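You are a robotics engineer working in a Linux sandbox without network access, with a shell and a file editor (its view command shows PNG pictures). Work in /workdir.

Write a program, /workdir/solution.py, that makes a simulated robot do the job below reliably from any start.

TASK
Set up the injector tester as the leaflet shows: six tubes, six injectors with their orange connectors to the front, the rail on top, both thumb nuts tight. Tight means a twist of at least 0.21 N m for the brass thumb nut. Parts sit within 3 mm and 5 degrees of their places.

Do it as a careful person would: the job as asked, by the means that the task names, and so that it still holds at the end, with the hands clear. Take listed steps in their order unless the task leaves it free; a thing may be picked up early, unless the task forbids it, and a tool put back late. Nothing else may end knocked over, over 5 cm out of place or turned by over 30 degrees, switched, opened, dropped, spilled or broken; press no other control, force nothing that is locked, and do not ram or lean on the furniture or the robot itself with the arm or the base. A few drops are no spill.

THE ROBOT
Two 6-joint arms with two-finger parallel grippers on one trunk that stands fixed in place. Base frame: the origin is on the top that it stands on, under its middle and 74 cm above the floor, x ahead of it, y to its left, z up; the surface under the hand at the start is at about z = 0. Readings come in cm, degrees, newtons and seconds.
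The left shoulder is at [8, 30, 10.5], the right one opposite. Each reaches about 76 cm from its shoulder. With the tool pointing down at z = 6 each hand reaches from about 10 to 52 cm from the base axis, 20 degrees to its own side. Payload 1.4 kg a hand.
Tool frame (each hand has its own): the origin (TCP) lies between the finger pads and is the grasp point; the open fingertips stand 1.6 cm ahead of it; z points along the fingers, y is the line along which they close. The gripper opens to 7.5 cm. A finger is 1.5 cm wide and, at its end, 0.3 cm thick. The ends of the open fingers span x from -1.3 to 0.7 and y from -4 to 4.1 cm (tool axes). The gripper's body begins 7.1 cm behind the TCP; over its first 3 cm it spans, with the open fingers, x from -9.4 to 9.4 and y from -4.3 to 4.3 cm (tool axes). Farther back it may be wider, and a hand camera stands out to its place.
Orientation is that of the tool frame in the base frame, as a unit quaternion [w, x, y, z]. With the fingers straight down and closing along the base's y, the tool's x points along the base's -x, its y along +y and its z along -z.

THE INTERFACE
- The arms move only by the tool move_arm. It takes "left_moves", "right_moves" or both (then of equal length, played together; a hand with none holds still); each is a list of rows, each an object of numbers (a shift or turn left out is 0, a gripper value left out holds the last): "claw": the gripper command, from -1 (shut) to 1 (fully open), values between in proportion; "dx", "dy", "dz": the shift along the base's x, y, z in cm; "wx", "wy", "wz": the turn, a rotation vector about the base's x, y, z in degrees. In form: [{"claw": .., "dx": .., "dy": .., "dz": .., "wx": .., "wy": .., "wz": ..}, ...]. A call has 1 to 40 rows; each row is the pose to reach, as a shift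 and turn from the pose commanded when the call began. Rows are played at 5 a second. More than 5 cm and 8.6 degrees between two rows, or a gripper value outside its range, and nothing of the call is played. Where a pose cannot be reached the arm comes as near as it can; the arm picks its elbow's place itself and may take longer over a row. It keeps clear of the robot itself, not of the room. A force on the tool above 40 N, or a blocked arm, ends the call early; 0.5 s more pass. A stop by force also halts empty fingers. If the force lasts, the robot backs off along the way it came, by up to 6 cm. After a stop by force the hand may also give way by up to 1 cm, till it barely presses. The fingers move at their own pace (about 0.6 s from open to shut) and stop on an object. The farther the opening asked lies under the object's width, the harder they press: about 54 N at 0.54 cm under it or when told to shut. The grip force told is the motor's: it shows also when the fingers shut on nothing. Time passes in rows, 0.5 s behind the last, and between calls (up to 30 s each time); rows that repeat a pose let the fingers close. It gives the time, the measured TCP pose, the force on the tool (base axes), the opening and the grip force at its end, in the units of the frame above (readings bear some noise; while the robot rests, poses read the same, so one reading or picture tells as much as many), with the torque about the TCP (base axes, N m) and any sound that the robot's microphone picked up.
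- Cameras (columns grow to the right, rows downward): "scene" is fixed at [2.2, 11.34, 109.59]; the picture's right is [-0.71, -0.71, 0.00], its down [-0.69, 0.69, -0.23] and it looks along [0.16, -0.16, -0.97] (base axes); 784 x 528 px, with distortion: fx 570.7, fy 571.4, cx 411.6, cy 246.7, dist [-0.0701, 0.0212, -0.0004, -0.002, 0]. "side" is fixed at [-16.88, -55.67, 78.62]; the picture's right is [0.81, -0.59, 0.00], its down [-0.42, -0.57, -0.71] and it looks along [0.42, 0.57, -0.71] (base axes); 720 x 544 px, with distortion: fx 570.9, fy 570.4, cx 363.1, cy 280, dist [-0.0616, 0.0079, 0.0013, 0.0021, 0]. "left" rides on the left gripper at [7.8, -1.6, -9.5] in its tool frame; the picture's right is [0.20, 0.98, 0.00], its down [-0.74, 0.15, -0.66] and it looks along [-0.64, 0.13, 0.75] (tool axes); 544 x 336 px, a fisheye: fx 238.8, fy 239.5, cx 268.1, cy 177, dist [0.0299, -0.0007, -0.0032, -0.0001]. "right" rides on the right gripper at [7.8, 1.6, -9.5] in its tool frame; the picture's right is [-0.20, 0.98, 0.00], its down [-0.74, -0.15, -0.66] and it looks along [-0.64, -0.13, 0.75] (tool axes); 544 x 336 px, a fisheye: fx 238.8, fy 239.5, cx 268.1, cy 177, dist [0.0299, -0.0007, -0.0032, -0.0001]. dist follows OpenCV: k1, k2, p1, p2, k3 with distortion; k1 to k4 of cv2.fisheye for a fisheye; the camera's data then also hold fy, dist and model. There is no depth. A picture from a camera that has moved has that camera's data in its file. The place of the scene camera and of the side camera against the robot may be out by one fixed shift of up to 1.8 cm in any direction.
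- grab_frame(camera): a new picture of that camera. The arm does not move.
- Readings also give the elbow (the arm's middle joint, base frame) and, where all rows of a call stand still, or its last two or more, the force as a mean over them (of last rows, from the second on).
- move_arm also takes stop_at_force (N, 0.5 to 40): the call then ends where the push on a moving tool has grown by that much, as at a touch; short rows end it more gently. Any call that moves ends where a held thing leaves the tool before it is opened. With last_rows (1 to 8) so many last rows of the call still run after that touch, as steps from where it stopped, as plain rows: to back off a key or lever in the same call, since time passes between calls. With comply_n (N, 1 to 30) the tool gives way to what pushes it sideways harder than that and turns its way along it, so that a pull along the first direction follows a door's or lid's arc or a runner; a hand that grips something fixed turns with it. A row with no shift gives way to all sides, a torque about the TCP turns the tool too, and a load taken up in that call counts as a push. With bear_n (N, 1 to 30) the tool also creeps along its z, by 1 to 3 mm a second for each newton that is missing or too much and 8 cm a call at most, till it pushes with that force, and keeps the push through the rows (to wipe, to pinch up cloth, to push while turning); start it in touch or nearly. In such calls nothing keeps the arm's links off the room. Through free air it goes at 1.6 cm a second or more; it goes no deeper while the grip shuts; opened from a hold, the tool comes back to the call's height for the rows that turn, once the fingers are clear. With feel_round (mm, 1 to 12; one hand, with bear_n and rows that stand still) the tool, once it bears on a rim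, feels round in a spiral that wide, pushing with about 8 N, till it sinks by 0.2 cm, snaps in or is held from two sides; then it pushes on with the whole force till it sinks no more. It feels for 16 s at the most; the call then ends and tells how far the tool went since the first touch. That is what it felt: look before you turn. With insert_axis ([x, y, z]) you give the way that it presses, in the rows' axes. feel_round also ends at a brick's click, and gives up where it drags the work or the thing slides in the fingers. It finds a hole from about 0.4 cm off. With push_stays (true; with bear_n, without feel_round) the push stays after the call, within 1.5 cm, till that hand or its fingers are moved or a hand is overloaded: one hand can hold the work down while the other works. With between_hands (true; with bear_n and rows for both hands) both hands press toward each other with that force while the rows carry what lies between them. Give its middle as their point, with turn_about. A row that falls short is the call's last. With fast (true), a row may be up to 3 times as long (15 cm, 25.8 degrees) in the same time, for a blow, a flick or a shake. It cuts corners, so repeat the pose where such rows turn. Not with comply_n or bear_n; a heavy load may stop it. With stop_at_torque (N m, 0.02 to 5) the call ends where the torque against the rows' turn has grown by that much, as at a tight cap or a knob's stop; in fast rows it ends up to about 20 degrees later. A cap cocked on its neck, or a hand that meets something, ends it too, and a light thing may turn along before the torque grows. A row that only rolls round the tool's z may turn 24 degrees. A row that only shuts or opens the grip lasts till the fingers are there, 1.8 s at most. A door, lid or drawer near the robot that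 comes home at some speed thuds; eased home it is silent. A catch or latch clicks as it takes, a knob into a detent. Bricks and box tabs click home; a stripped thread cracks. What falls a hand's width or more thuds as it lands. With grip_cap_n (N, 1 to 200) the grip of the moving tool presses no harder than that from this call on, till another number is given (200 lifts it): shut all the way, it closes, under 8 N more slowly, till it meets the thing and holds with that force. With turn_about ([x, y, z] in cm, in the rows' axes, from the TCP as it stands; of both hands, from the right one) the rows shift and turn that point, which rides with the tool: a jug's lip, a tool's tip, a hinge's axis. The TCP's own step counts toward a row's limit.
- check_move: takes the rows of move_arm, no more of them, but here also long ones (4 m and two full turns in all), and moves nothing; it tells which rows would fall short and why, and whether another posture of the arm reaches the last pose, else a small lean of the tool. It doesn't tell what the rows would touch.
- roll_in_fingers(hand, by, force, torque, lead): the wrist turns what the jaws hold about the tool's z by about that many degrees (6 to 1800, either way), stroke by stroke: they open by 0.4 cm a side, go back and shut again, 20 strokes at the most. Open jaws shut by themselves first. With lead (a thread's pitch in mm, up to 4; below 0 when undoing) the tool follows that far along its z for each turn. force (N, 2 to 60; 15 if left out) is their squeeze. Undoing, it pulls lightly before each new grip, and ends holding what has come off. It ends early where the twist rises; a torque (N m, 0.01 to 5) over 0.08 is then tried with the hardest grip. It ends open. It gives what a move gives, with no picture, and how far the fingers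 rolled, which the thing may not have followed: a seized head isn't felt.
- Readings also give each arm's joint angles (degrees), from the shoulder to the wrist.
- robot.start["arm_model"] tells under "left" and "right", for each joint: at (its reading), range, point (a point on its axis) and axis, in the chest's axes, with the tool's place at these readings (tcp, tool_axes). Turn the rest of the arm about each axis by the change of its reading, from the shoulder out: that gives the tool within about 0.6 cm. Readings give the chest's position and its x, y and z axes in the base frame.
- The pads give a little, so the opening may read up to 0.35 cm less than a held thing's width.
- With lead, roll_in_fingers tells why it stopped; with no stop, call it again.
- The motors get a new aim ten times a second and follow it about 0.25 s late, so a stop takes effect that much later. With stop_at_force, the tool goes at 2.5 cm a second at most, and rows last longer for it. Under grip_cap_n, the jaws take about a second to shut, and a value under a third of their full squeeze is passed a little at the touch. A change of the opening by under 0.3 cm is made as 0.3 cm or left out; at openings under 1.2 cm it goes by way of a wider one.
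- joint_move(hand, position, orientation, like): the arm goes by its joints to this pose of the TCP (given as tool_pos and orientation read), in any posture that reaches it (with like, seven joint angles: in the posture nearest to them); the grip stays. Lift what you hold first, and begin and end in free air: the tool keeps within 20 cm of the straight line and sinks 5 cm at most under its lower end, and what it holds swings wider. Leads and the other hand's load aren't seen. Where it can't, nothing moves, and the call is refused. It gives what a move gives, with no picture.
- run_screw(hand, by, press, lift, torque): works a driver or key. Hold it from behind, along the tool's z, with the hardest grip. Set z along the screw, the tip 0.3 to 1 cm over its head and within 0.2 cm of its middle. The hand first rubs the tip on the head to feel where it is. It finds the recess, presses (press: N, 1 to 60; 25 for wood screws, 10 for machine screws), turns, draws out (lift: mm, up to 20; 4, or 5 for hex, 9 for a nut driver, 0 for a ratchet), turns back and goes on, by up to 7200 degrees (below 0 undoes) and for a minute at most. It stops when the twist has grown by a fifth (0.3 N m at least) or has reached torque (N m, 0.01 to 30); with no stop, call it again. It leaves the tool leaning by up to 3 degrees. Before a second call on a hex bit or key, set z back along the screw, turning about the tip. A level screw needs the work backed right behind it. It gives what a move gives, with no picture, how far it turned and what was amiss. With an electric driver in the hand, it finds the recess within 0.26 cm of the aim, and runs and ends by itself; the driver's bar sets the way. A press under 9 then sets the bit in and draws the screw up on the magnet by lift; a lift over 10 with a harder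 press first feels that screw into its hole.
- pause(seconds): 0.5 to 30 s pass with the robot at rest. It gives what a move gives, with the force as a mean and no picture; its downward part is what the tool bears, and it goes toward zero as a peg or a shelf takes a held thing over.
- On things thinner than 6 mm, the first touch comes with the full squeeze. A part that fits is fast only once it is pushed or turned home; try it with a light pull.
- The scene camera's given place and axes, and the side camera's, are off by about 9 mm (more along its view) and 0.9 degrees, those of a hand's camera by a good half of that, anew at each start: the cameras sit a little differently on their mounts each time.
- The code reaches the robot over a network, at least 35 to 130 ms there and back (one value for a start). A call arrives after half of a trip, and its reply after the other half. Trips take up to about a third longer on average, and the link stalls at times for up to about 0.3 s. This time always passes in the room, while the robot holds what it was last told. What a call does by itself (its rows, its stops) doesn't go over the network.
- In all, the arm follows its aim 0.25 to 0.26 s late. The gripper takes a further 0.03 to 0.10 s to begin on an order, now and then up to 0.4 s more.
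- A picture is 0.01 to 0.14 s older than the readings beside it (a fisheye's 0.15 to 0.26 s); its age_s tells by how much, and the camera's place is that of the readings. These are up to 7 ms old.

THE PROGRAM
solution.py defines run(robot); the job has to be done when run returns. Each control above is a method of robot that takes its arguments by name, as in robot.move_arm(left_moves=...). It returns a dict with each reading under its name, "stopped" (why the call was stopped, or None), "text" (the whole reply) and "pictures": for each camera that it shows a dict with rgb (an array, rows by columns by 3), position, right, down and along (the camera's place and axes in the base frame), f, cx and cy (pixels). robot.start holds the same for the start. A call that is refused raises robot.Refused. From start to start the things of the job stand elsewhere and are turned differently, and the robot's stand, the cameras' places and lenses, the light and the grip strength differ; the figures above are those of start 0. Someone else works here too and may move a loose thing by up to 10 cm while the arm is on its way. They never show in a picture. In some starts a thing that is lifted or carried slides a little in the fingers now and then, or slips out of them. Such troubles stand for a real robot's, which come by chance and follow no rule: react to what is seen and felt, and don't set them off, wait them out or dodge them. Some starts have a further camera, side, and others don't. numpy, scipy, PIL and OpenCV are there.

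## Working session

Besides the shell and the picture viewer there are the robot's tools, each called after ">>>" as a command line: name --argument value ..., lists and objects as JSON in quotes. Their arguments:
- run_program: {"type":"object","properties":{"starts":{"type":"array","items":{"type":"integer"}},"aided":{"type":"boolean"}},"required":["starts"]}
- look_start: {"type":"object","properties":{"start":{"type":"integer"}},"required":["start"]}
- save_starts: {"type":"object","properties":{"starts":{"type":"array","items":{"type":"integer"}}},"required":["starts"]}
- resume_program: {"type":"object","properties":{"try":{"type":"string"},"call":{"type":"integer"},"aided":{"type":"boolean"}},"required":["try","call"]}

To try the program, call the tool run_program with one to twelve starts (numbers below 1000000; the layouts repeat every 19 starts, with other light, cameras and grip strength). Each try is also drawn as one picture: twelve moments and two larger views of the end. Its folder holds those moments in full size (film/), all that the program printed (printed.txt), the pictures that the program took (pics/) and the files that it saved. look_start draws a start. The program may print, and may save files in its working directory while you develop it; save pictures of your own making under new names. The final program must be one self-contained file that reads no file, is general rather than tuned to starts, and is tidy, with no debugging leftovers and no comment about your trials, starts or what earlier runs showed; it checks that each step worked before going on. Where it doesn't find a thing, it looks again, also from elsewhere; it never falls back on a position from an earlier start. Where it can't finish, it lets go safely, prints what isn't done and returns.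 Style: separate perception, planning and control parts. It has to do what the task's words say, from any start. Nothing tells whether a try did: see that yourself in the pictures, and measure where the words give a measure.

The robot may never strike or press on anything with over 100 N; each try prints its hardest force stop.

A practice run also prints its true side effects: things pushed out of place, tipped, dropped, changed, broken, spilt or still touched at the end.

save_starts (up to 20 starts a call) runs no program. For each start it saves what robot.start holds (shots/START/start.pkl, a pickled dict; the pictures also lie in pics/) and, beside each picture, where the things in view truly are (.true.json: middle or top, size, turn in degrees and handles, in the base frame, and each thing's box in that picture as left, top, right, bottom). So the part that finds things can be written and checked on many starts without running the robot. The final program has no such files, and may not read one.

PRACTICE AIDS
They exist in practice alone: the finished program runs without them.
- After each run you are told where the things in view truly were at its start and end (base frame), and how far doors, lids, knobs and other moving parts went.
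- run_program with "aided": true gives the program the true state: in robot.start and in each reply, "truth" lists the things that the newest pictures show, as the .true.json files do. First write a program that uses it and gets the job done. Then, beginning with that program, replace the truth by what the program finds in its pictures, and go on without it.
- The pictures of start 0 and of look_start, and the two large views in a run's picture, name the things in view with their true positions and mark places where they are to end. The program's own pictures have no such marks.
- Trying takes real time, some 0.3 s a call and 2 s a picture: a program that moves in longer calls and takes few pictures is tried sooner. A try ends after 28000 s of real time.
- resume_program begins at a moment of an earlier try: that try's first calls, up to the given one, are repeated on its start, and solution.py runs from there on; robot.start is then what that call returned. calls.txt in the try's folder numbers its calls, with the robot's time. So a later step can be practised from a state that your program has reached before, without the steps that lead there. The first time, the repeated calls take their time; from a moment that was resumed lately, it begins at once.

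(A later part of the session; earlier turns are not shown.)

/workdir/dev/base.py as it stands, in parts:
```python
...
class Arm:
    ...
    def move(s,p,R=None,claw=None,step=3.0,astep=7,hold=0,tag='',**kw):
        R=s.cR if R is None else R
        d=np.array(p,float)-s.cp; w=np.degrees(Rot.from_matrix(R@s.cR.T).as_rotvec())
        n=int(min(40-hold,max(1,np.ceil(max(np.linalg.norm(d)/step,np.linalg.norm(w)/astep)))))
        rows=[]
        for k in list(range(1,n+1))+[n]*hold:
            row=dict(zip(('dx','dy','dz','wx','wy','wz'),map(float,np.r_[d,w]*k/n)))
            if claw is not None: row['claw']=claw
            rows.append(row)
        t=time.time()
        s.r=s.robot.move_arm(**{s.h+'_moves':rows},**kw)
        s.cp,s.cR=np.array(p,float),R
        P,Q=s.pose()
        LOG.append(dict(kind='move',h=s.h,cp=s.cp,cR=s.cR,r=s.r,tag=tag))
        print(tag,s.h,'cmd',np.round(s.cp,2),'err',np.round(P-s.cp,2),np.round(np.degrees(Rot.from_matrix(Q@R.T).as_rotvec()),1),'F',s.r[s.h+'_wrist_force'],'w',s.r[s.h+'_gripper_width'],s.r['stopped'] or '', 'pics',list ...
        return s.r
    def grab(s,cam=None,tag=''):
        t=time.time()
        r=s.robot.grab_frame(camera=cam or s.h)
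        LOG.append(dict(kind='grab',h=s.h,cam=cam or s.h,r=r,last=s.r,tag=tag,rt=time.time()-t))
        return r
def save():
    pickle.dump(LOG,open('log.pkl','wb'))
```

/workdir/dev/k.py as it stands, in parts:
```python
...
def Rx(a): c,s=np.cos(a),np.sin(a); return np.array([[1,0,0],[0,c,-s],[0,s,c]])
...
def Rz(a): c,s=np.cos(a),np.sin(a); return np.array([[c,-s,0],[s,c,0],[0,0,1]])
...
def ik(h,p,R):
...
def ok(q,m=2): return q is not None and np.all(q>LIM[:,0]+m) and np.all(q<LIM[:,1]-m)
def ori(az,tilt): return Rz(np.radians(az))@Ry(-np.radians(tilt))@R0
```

View /workdir/v/a.png

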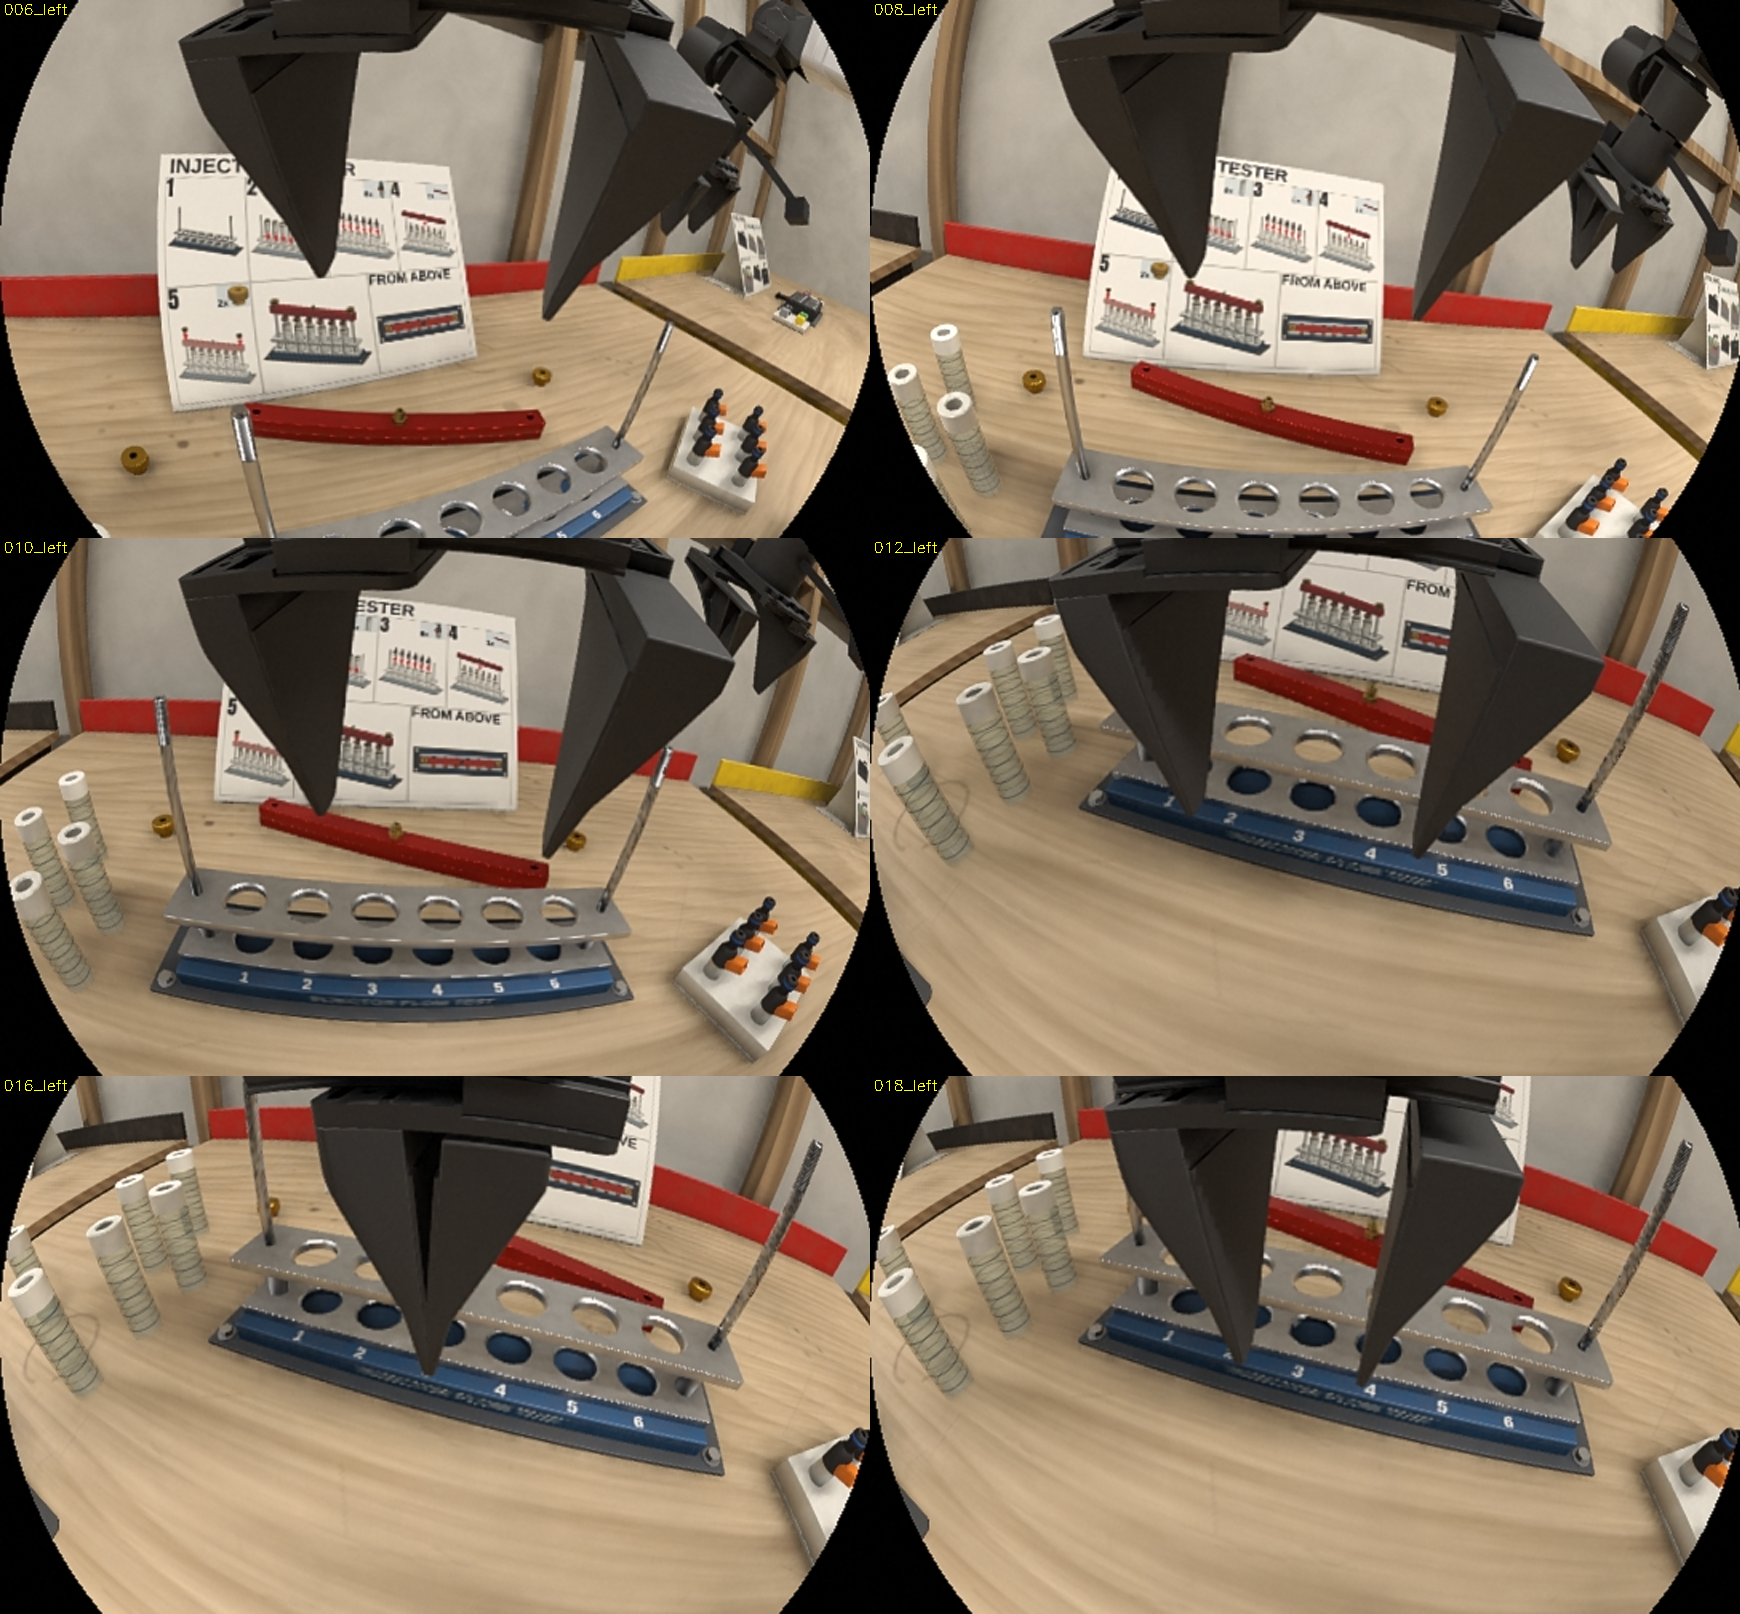

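View /workdir/v/b.png

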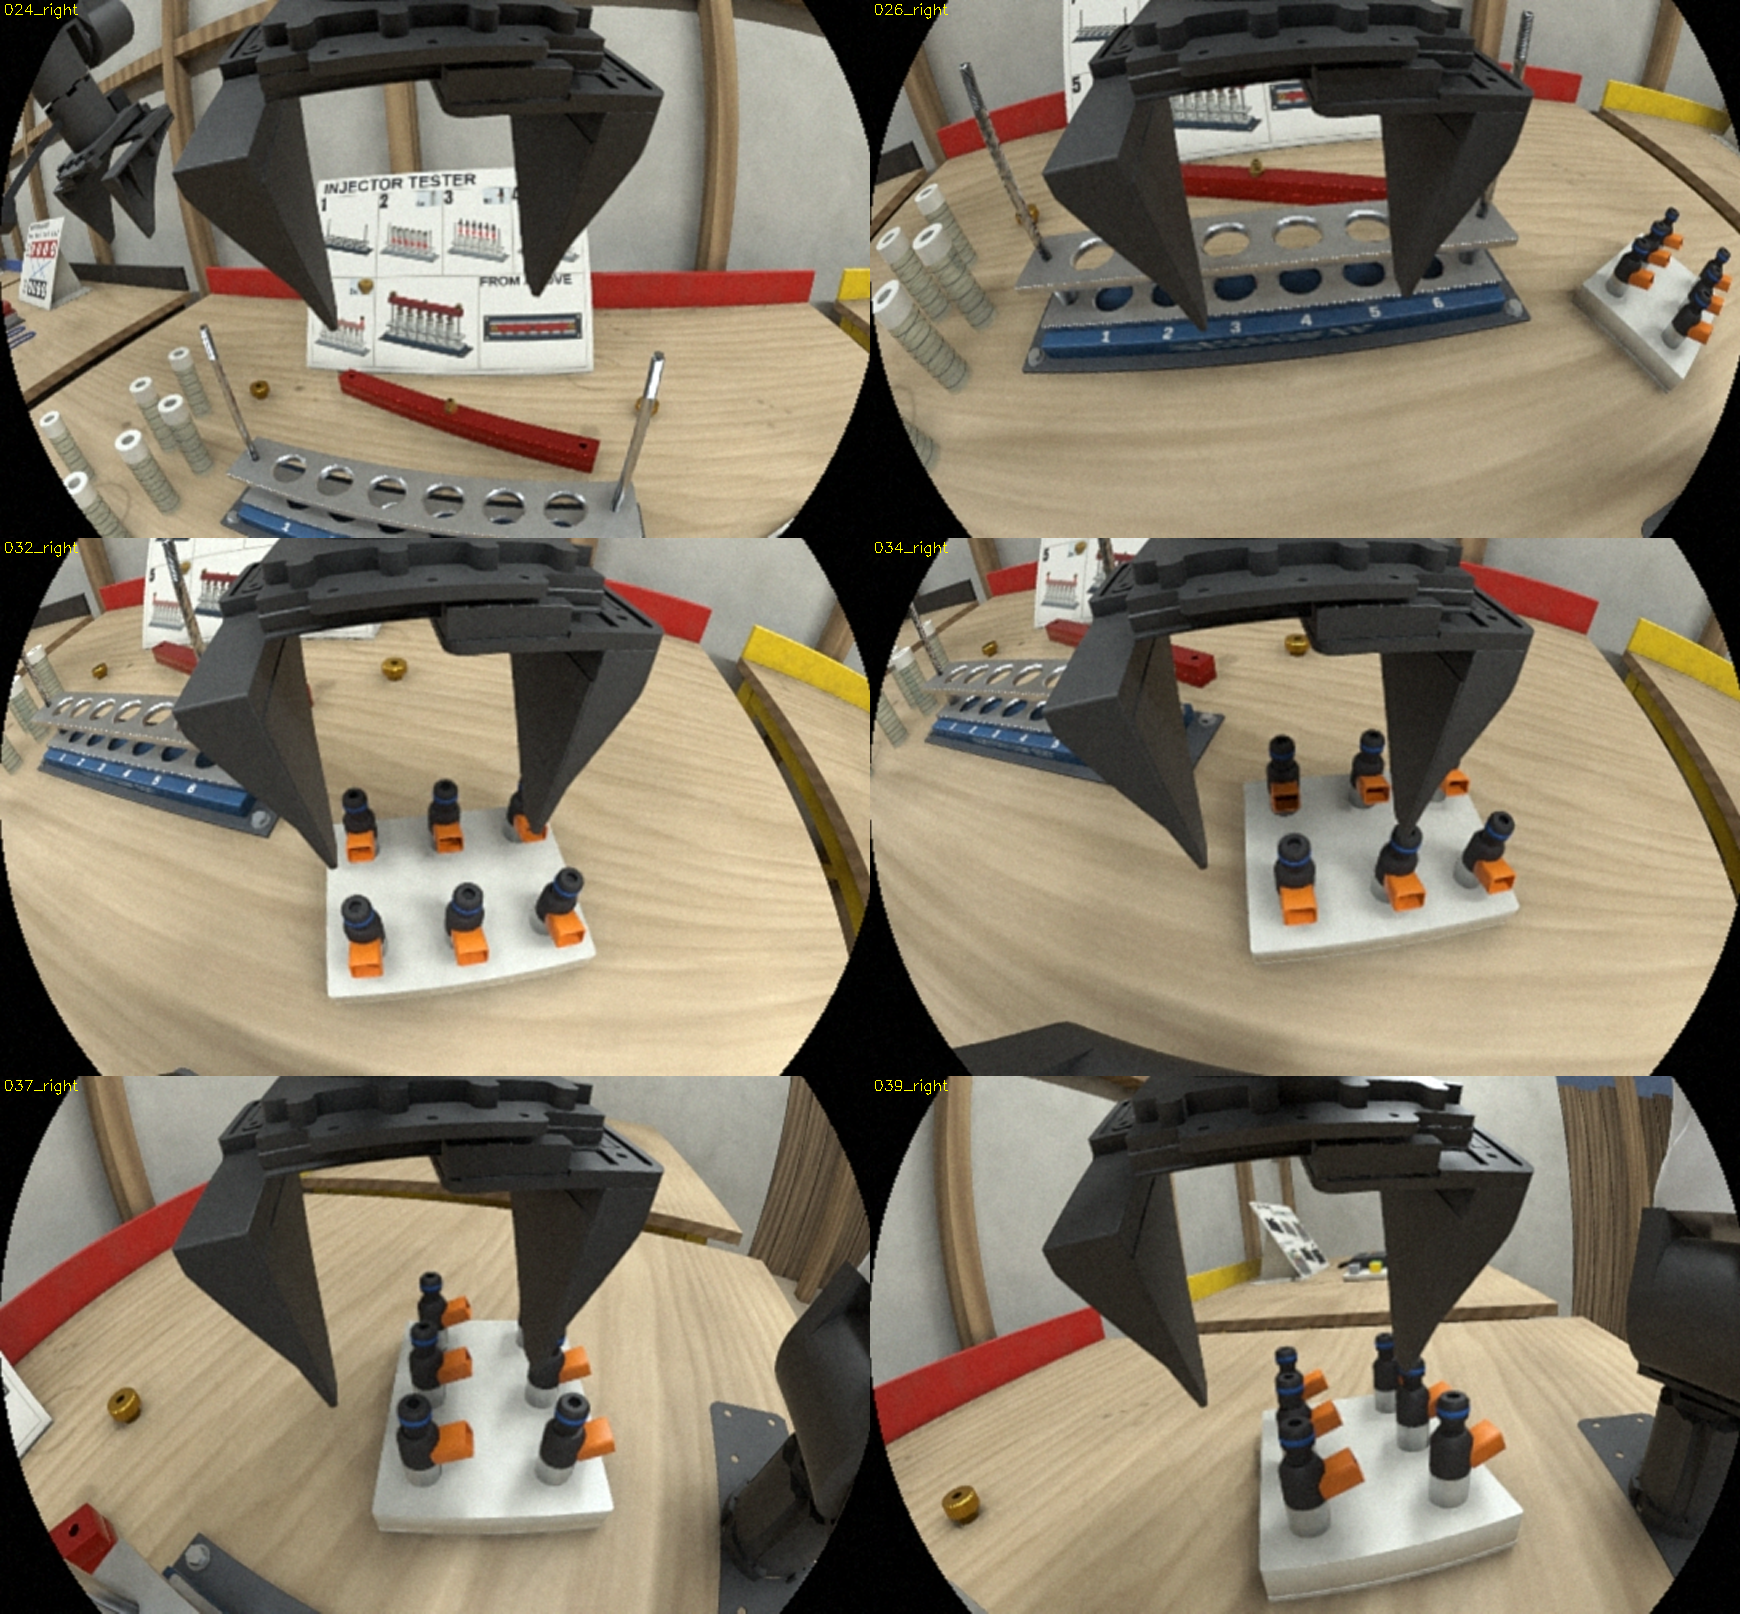

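```bash
cd /workdir; pip list 2>/dev/null | head -30; which gcc; cat > dev/cam.py <<'E'
import cv2
def T_(R=np.eye(3),p=(0,0,0)):
    T=np.eye(4);T[:3,:3]=R;T[:3,3]=p;return T
def inv(T): return T_(T[:3,:3].T,-T[:3,:3].T@T[:3,3])
def ap(T,X): return np.asarray(X,float)@T[:3,:3].T+T[:3,3]
def exp6(v): return T_(cv2.Rodrigues(np.asarray(v[3:6],float))[0],v[:3])
def log6(T): return np.r_[T[:3,3],Rot.from_matrix(T[:3,:3]).as_rotvec()]
class Cam:
    def __init__(s,p):
        M=np.array([p['right'],p['down'],p['along']]).T;u,_,v=np.linalg.svd(M)
        s.T=T_(u@v,p['position']); s.f=np.array([p['f'],p.get('fy',p['f'])]); s.c=np.array([p['cx'],p['cy']]); s.k=np.array(p['dist']); s.fish=p['model']=='fisheye'; s.rgb=p['rgb']
    def px(s,X):
        X=np.asarray(X,float);k=s.k
        if s.fish:
            r=np.hypot(X[...,0],X[...,1])+1e-9;t=np.arctan2(r,X[...,2]);t2=t*t
            return X[...,:2]*(t*(1+t2*(k[0]+t2*(k[1]+t2*(k[2]+t2*k[3]))))/r)[...,None]*s.f+s.c
        x=X[...,0]/X[...,2];y=X[...,1]/X[...,2];r=x*x+y*y;d=1+r*(k[0]+r*(k[1]+r*k[4]))
        return np.stack([x*d+2*k[2]*x*y+k[3]*(r+2*x*x),y*d+k[2]*(r+2*y*y)+2*k[3]*x*y],-1)*s.f+s.c
E
cat dev/k.py dev/cam.py > dev/lib0.py; cat > dev/ba0.py <<'E'
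from lib0 import *
import pickle
from scipy.optimize import least_squares
LOG=pickle.load(open('runs/002_start0/log.pkl','rb'))
G=[l for l in LOG if l['kind']=='grab']
names='003 006 008 010 012 013 014 016 018 024 026 030 032 034 037 039'.split()
C={n:Cam(g['r']['pictures'][g['cam']]) for n,g in zip(names,G)}
obs={'010':dict(bFL=(151,451),bFR=(633,460),tFL=(164,374),tFR=(630,393),tBL=(187,331),tBR=(607,349),h1=(247,359),h2=(310,365),h3=(375,369),h4=(440,371),h5=(502,372),h6=(558,371),sL=(160,162),sR=(668,212),uL=(196,353),uR=(602,371),oL=(167,440),oR=(621,451),cL=(178,423),cR=(612,434)),
'016':dict(bFL=(208,263),bFR=(724,398),tFL=(231,180),tFR=(741,308),tBR=(720,253),h1=(317,177),h4=(523,221),h5=(596,239),h6=(662,257),uL=(267,168),uR=(716,269),sR=(816,68),oL=(224,257),oR=(712,379),cL=(232,244),cR=(702,361),l1=(321,226),l2=(380,240),l4=(509,273),l5=(575,289),l6=(637,304),mL=(248,227),mR=(707,343)),
'026':dict(bFL=(153,371),bFR=(660,320),tFL=(146,288),tFR=(648,239),tBL=(164,239),h3=(356,238),h4=(428,231),sL=(95,65),sR=(657,14),uL=(175,257),uR=(611,213),oL=(167,357),oR=(643,307),cL=(172,335),cR=(636,291),l1=(243,298),l3=(364,285),l4=(429,279),l5=(493,272)),
'024':dict(tFL=(226,474),tBL=(255,436),h1=(290,468),h2=(336,480),h3=(387,492),h4=(443,501),h5=(504,507),h6=(565,510),sL=(204,327),sR=(657,355),uL=(255,458),uR=(618,509)),
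'008':dict(tFL=(182,492),tFR=(622,500),tBL=(202,452),tBR=(601,465),h1=(263,485),h2=(325,494),h3=(388,499),h4=(450,501),h5=(507,498),h6=(557,493),sL=(187,310),sR=(664,357),uL=(215,477),uR=(597,488))}
g0=dict(bx=5,by=19,tx=3,ty=17,tz=6,p=4.5,sy=15.3,sz=20,ox=4,oy=18,cx=4,cy=17,cz=1.5,lz=3,mx=3,my=17,X=32,Y=0,A=0)
def pt(k,g):
    sy=1 if k[-1]=='L' else -1
    if k[0]=='b': return [-g['bx'],sy*g['by'],0.3]
    if k[0]=='t': return [g['tx']*(1 if k[1]=='B' else -1),sy*g['ty'],g['tz']]
    if k[0]=='h': return [0,(3.5-int(k[1]))*g['p'],g['tz']]
    if k[0]=='l': return [0,(3.5-int(k[1]))*g['p'],g['lz']]
    if k[0]=='s': return [0,sy*g['sy'],g['sz']]
    if k[0]=='u': return [0,sy*g['sy'],g['tz']]
    if k[0]=='o': return [-g['ox'],sy*g['oy'],0.6]
    if k[0]=='c': return [-g['cx'],sy*g['cy'],g['cz']]
    if k[0]=='m': return [-g['mx'],sy*g['my'],g['lz']]
def res(x):
    g=dict(zip(g0,x));r=[[(g['sy']-15.2)*100]];S=T_(Rz(g['A']),[g['X'],g['Y'],0])
    for i,(n,o) in enumerate(obs.items()):
        v=x[len(g0)+6*i:][:6];T=C[n].T@exp6(v)
        uv=np.array([543,335])-((np.array(list(o.values()))+.5)/1.6-.5)
        r.append((C[n].px(ap(inv(T)@S,[pt(k,g) for k in o]))-uv).ravel()); r.append(v/[1,1,1,.05,.05,.05])
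    return np.concatenate(r)
s=least_squares(res,np.r_[list(g0.values()),np.zeros(30)],loss='soft_l1')
print({k:round(float(v),2) for k,v in zip(g0,s.x)}, np.std(s.fun))
print(np.round(s.x[len(g0):].reshape(-1,6)*[1,1,1,57.3,57.3,57.3],2))
E
python3 dev/ba0.py
```

```text
{'bx': 4.99, 'by': 19.24, 'tx': 2.4, 'ty': 16.92, 'tz': 6.65, 'p': 4.55, 'sy': 15.2, 'sz': 20.29, 'ox': 3.9, 'oy': 18.16, 'cx': 2.5, 'cy': 17.78, 'cz': 1.01, 'lz': 2.41, 'mx': 2.09, 'my': 16.82, 'X': 32.32, 'Y': 0.39, 'A': -0.05} 0.9334323948024981
[[-0.45 -0.49  0.62 -2.2  -1.52 -3.68]
 [ 0.   -0.95  0.96 -2.45 -2.34 -3.44]
 [ 0.92  0.34 -0.53 -2.27  0.72 -0.49]
 [ 0.59  0.11 -0.32 -2.51 -0.3  -1.52]
 [-0.59 -0.71  0.51 -2.93 -1.86 -3.78]]which: no gcc in (/usr/local/sbin:/usr/local/bin:/usr/sbin:/usr/bin:/sbin:/bin)
```

```bash
cd /workdir; cat > dev/p2.py <<'E'
def run(robot):
    rng=np.random.default_rng(1)
    L=Arm(robot,'left'); R=Arm(robot,'right')
    try:
        L.move([40,30,28],ori(0,32)); R.move([40,-30,28],ori(0,32))
        for A,sg in((L,1),(R,-1)):
            A.move([28,sg*52,28],ori(sg*45,32)); A.move([2,sg*58,28],ori(sg*100,32))
        L.grab('scene',tag='scene'); L.grab('side',tag='side')
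        for A,sg in((L,1),(R,-1)):
            A.move([28,sg*52,28],ori(sg*45,32)); A.move([36,sg*30,28],ori(0,32))
            n=0
            while n<30:
                p=np.array([rng.uniform(20,48),sg*rng.uniform(-12,45),rng.uniform(25,29)])
                az=np.degrees(np.arctan2(0-p[1]*1.0,38-p[0]))+rng.uniform(-25,25); tl=rng.uniform(5,35)
                Rm=ori(az,tl)@Rx(np.radians(rng.uniform(-25,25)))
                q=ik(A.h,p,Rm)
                if not ok(q,3) or abs(q[5])>100: continue
                c=p+Rm@[7.8,0,-9.5]; d=Rm.T@(np.array([32,0,3])-c); 
                e=np.degrees(np.arctan2(-d[0],d[2]))
                if not(8<e<45) or abs(d[1])>0.6*np.hypot(d[0],d[2]) or c[2]<26: continue
                A.move(p,Rm); A.grab(tag='hi'); n+=1
            A.move([22,sg*3,26],ori(-sg*30,30)); A.move([22,sg*3,16],ori(-sg*30,15))
            n=0
            while n<14:
                p=np.array([rng.uniform(24,34),rng.uniform(-6,6),rng.uniform(10,19)])
                Rm=ori(-sg*rng.uniform(-10,40),rng.uniform(0,25))
                if not ok(ik(A.h,p,Rm),3): continue
                A.move(p,Rm); A.grab(tag='lo'); n+=1
            A.move([22,0,14],ori(-sg*40,5))
            A.move([16,0,10],ori(-sg*70,-5))
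            for cl in (1,0.6,0.2,-0.2,-0.5,-1):
                A.move(A.cp,claw=cl,hold=3); A.grab(tag='fing')
            A.move([22,sg*3,28],ori(-sg*30,35),claw=1);A.move([36,sg*30,28],ori(0,32))
            A.move([28,sg*52,28],ori(sg*45,32)); A.move([2,sg*58,28],ori(sg*100,32))
    finally: save()
    print('.'*3000)
E
cat dev/k.py dev/base.py dev/p2.py | sed "s/print('.'\*3000)/pass/; s/^        print(tag,/        0 and print(tag,/" > solution.py
```

```text
(no output)
```

>>> run_program --starts '[0,19,38]' --aided true

```text
start 0: the program ran to its end; ended at 225 s after 228 calls; force stops 0; side effects: none; picture: runs/003_start0/film.png
truly, at the start (base frame, cm): measuring tube middle [25.7, 26.5, 5.0], turned 5.0 degrees; fuel injector middle [19.3, -30.2, 4.0], turned -70.0 degrees; measuring tube middle [18.5, 27.0, 5.0], turned -117.0 degrees; fuel injector middle [21.0, -34.9, 4.0], turned -70.0 degrees; measuring tube middle [22.3, 40.7, 5.0], turned -124.0 degrees; fuel injector middle [22.7, -39.6, 4.0], turned -70.0 degrees; measuring tube middle [32.1, 26.5, 5.0], turned -86.0 degrees; fuel injector middle [25.5, -28.0, 4.0], turned -70.0 degrees; measuring tube middle [33.2, 33.7, 5.0], turned 93.0 degrees; fuel injector middle [27.1, -32.7, 4.0], turned -70.0 degrees; measuring tube middle [40.5, 34.3, 5.0], turned -102.0 degrees; fuel injector middle [28.8, -37.4, 4.0], turned -70.0 degrees; red fuel rail middle [46.9, 0.4, 2.1], turned -108.0 degrees; brass thumb nut middle [46.9, 28.0, 1.0], turned 69.0 degrees; brass thumb nut middle [49.8, -22.9, 1.0], turned -113.0 degrees; injector holder middle [24.6, -33.7, 1.1], turned -70.0 degrees
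truly, at the end (base frame, cm): measuring tube middle [25.7, 26.5, 5.0], turned 5.0 degrees; fuel injector middle [19.3, -30.2, 4.0], turned -70.0 degrees; measuring tube middle [18.5, 27.0, 5.0], turned -117.0 degrees; fuel injector middle [21.0, -34.9, 4.0], turned -70.0 degrees; measuring tube middle [22.3, 40.7, 5.0], turned -124.0 degrees; fuel injector middle [22.7, -39.6, 4.0], turned -70.0 degrees; measuring tube middle [32.1, 26.5, 5.0], turned -86.0 degrees; fuel injector middle [25.5, -28.0, 4.0], turned -70.0 degrees; measuring tube middle [33.2, 33.7, 5.0], turned 93.0 degrees; fuel injector middle [27.1, -32.7, 4.0], turned -70.0 degrees; measuring tube middle [40.5, 34.3, 5.0], turned -102.0 degrees; fuel injector middle [28.8, -37.4, 4.0], turned -70.0 degrees; red fuel rail middle [46.9, 0.4, 2.1], turned -108.0 degrees; brass thumb nut middle [46.9, 28.0, 1.0], turned 69.0 degrees; brass thumb nut middle [49.8, -22.9, 1.0], turned -113.0 degrees; injector holder middle [24.6, -33.7, 1.1], turned -70.0 degrees

start 19: the program ran to its end; ended at 226 s after 228 calls; force stops 0; side effects: none; picture: runs/003_start19/film.png
truly, at the start (base frame, cm): measuring tube middle [25.7, 26.5, 5.0], turned 5.0 degrees; fuel injector middle [19.3, -30.2, 4.0], turned -70.0 degrees; measuring tube middle [18.5, 27.0, 5.0], turned -117.0 degrees; fuel injector middle [21.0, -34.9, 4.0], turned -70.0 degrees; measuring tube middle [22.3, 40.7, 5.0], turned -124.0 degrees; fuel injector middle [22.7, -39.6, 4.0], turned -70.0 degrees; measuring tube middle [32.1, 26.5, 5.0], turned -86.0 degrees; fuel injector middle [25.5, -28.0, 4.0], turned -70.0 degrees; measuring tube middle [33.2, 33.7, 5.0], turned 93.0 degrees; fuel injector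 middle [27.1, -32.7, 4.0], turned -70.0 degrees; measuring tube middle [40.5, 34.3, 5.0], turned -102.0 degrees; fuel injector middle [28.8, -37.4, 4.0], turned -70.0 degrees; red fuel rail middle [46.9, 0.4, 2.1], turned -108.0 degrees; brass thumb nut middle [46.9, 28.0, 1.0], turned 69.0 degrees; brass thumb nut middle [49.8, -22.9, 1.0], turned -113.0 degrees; injector holder middle [24.6, -33.7, 1.1], turned -70.0 degrees
truly, at the end (base frame, cm): measuring tube middle [25.7, 26.5, 5.0], turned 5.0 degrees; fuel injector middle [19.3, -30.2, 4.0], turned -70.0 degrees; measuring tube middle [18.5, 27.0, 5.0], turned -117.0 degrees; fuel injector middle [21.0, -34.9, 4.0], turned -70.0 degrees; measuring tube middle [22.3, 40.7, 5.0], turned -124.0 degrees; fuel injector middle [22.7, -39.6, 4.0], turned -70.0 degrees; measuring tube middle [32.1, 26.5, 5.0], turned -86.0 degrees; fuel injector middle [25.5, -28.0, 4.0], turned -70.0 degrees; measuring tube middle [33.2, 33.7, 5.0], turned 93.0 degrees; fuel injector middle [27.1, -32.7, 4.0], turned -70.0 degrees; measuring tube middle [40.5, 34.3, 5.0], turned -102.0 degrees; fuel injector middle [28.8, -37.4, 4.0], turned -70.0 degrees; red fuel rail middle [46.9, 0.4, 2.1], turned -108.0 degrees; brass thumb nut middle [46.9, 28.0, 1.0], turned 69.0 degrees; brass thumb nut middle [49.8, -22.9, 1.0], turned -113.0 degrees; injector holder middle [24.6, -33.7, 1.1], turned -70.0 degrees

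start 38: the program ran to its end; ended at 224 s after 228 calls; force stops 0; side effects: none; picture: runs/003_start38/film.png
truly, at the start (base frame, cm): measuring tube middle [25.7, 26.5, 5.0], turned 5.0 degrees; fuel injector middle [19.3, -30.2, 4.0], turned -70.0 degrees; measuring tube middle [18.5, 27.0, 5.0], turned -117.0 degrees; fuel injector middle [21.0, -34.9, 4.0], turned -70.0 degrees; measuring tube middle [22.3, 40.7, 5.0], turned -124.0 degrees; fuel injector middle [22.7, -39.6, 4.0], turned -70.0 degrees; measuring tube middle [32.1, 26.5, 5.0], turned -86.0 degrees; fuel injector middle [25.5, -28.0, 4.0], turned -70.0 degrees; measuring tube middle [33.2, 33.7, 5.0], turned 93.0 degrees; fuel injector middle [27.1, -32.7, 4.0], turned -70.0 degrees; measuring tube middle [40.5, 34.3, 5.0], turned -102.0 degrees; fuel injector middle [28.8, -37.4, 4.0], turned -70.0 degrees; red fuel rail middle [46.9, 0.4, 2.1], turned -108.0 degrees; brass thumb nut middle [46.9, 28.0, 1.0], turned 69.0 degrees; brass thumb nut middle [49.8, -22.9, 1.0], turned -113.0 degrees; injector holder middle [24.6, -33.7, 1.1], turned -70.0 degrees
truly, at the end (base frame, cm): measuring tube middle [25.7, 26.5, 5.0], turned 5.0 degrees; fuel injector middle [19.3, -30.2, 4.0], turned -70.0 degrees; measuring tube middle [18.5, 27.0, 5.0], turned -117.0 degrees; fuel injector middle [21.0, -34.9, 4.0], turned -70.0 degrees; measuring tube middle [22.3, 40.7, 5.0], turned -124.0 degrees; fuel injector middle [22.7, -39.6, 4.0], turned -70.0 degrees; measuring tube middle [32.1, 26.5, 5.0], turned -86.0 degrees; fuel injector middle [25.5, -28.0, 4.0], turned -70.0 degrees; measuring tube middle [33.2, 33.7, 5.0], turned 93.0 degrees; fuel injector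 middle [27.1, -32.7, 4.0], turned -70.0 degrees; measuring tube middle [40.5, 34.3, 5.0], turned -102.0 degrees; fuel injector middle [28.8, -37.4, 4.0], turned -70.0 degrees; red fuel rail middle [46.9, 0.4, 2.1], turned -108.0 degrees; brass thumb nut middle [46.9, 28.0, 1.0], turned 69.0 degrees; brass thumb nut middle [49.8, -22.9, 1.0], turned -113.0 degrees; injector holder middle [24.6, -33.7, 1.1], turned -70.0 degrees
```

```bash
cd /workdir; df -h . | tail -1; cat > dev/z1.py <<'E'
from lib0 import *
import pickle
ims=[];f=[]
for s,k in ((0,3),(19,5),(38,20)):
    LOG=pickle.load(open(f'runs/003_start{s}/log.pkl','rb'))
    G=[l for l in LOG if l['kind']=='grab' and l['tag']=='lo']
    g=G[k]; a=g['r']['pictures'][g['cam']]['rgb'][::-1,::-1,::-1]
    ims.append(cv2.resize(a[150:],None,fx=3,fy=3,interpolation=cv2.INTER_CUBIC))
cv2.imwrite('v/a.png',np.vstack(ims))
E
python3 dev/z1.py
```

```text
/dev/vda        252G  1.8G   80G   3% /
```

View /workdir/v/a.png

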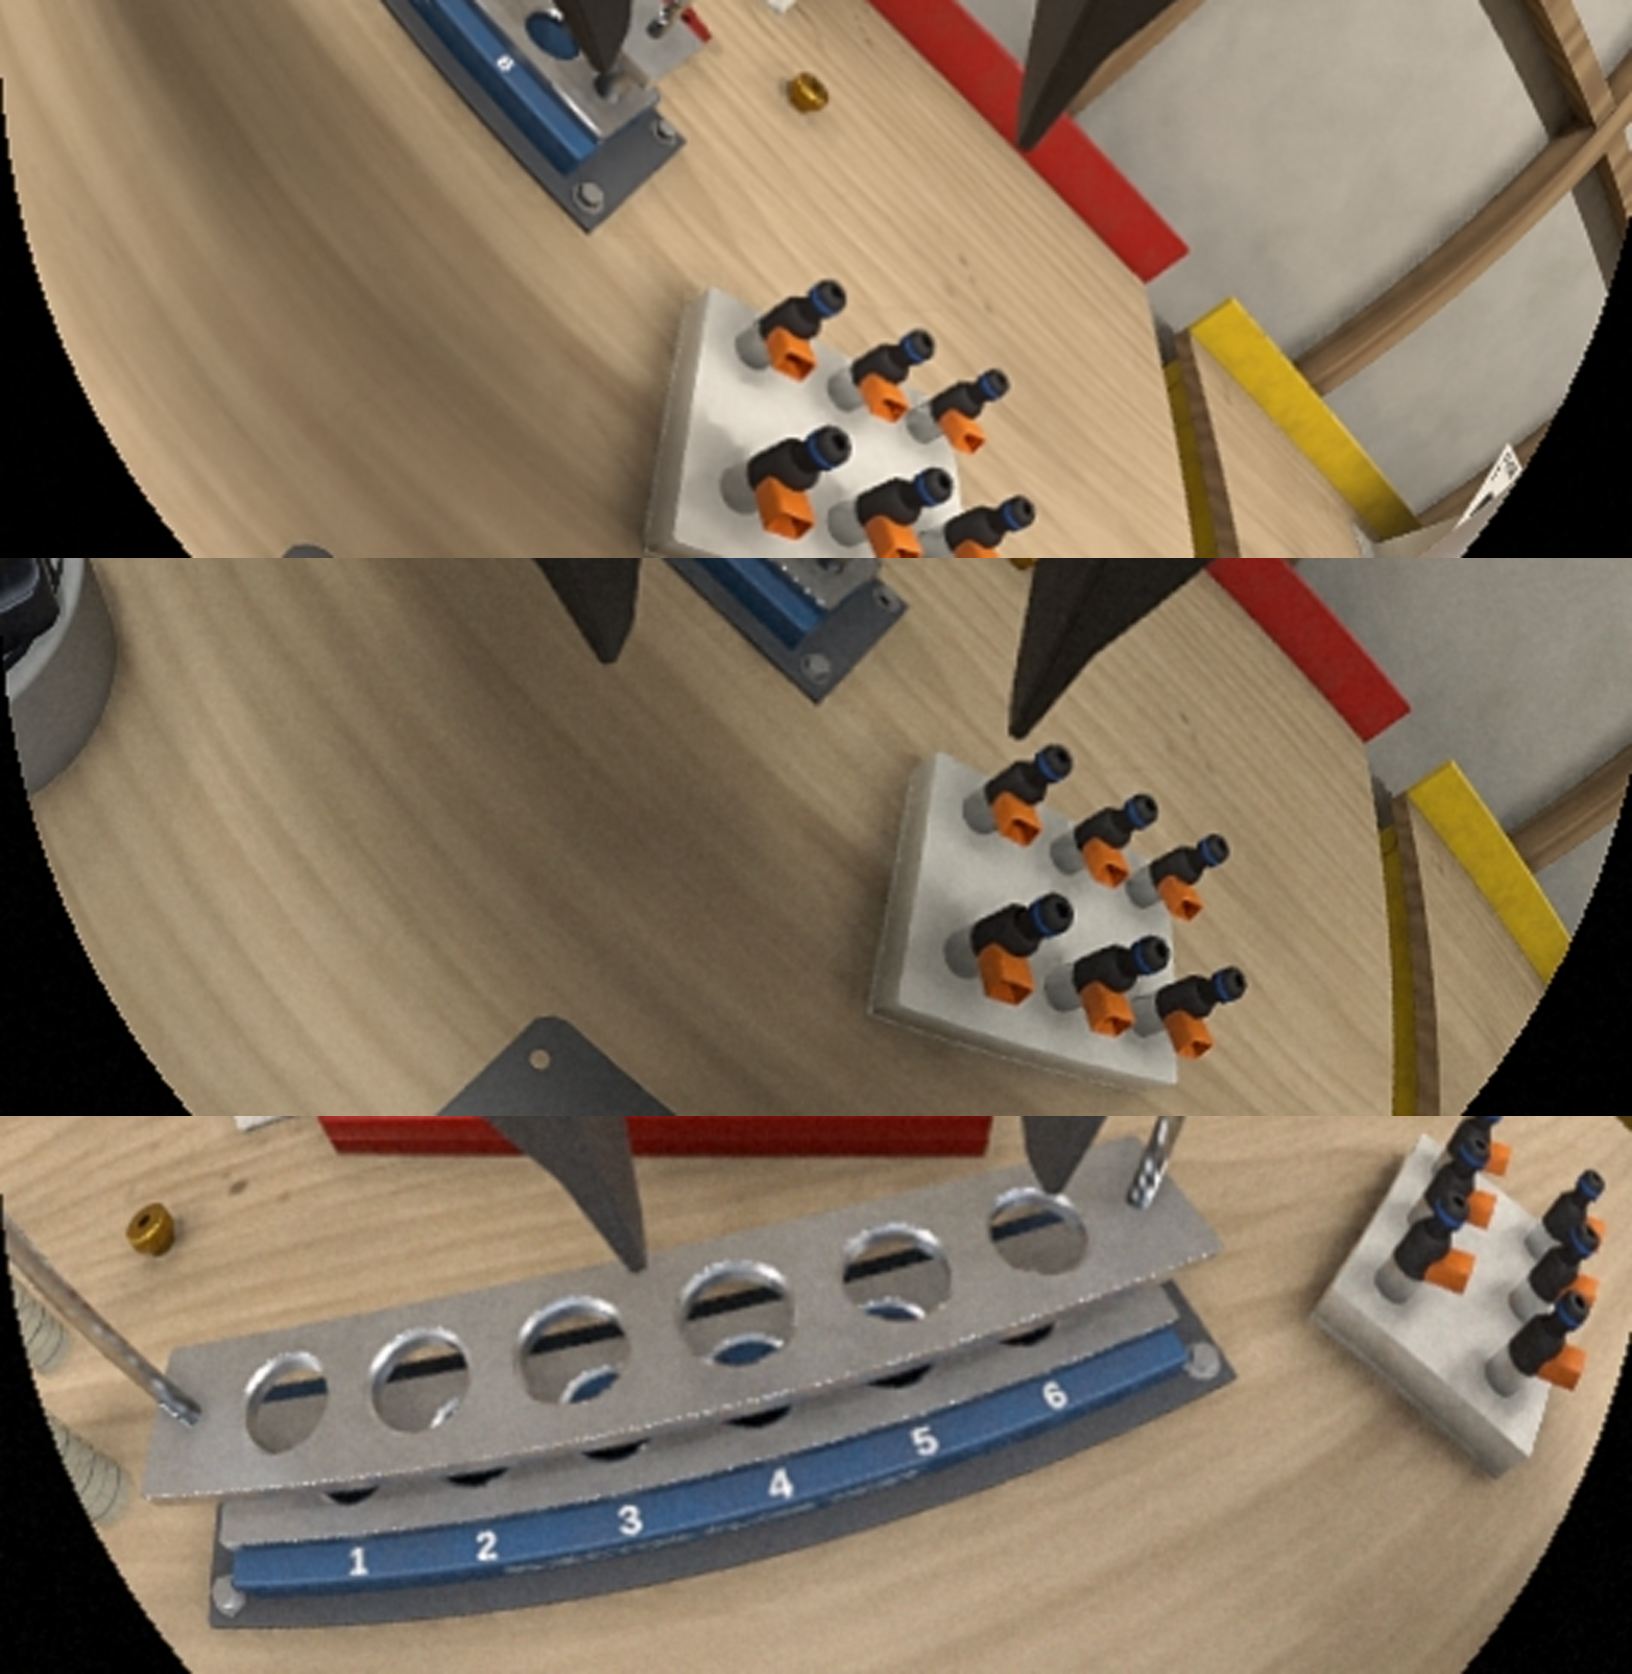

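```bash
cd /workdir; cat > dev/z1.py <<'E'
from lib0 import *
import pickle
ims=[]
LOG=pickle.load(open(f'runs/003_start38/log.pkl','rb'))
G=[l for l in LOG if l['kind']=='grab' and l['tag']=='fing']
for k in (0,3,6,9):
    g=G[k]; a=g['r']['pictures'][g['cam']]['rgb'][::-1,::-1,::-1]
    print(g['last'][g['cam']+'_gripper_width'])
    a=(255*(a/255.)**0.6).astype(np.uint8)
    ims.append(cv2.resize(a[0:260,80:480],None,fx=2.2,fy=2.2,interpolation=cv2.INTER_CUBIC))
cv2.imwrite('v/a.png',np.vstack([np.hstack(ims[:2]),np.hstack(ims[2:])]))
for g in G[::6]:
    h=g['cam'];r=g['last'];q=r[h+'_orientation'];T=T_(Rot.from_quat(q[1:]+q[:1]).as_matrix(),r[h+'_tool_pos'])
    print(np.round(inv(T)@Cam(g['r']['pictures'][h]).T,4))
E
python3 dev/z1.py
```

```text
7.5
3.0
7.5
3.0
[[ 2.0190e-01 -7.3930e-01 -6.4240e-01  7.7480e+00]
 [ 9.7940e-01  1.5130e-01  1.3370e-01 -1.6546e+00]
 [-1.7000e-03 -6.5620e-01  7.5460e-01 -9.5128e+00]
 [ 0.0000e+00  0.0000e+00  0.0000e+00  1.0000e+00]]
[[-2.0270e-01 -7.3740e-01 -6.4430e-01  7.7565e+00]
 [ 9.7920e-01 -1.5370e-01 -1.3220e-01  1.3976e+00]
 [-1.6000e-03 -6.5770e-01  7.5330e-01 -9.4579e+00]
 [ 0.0000e+00  0.0000e+00  0.0000e+00  1.0000e+00]]
```

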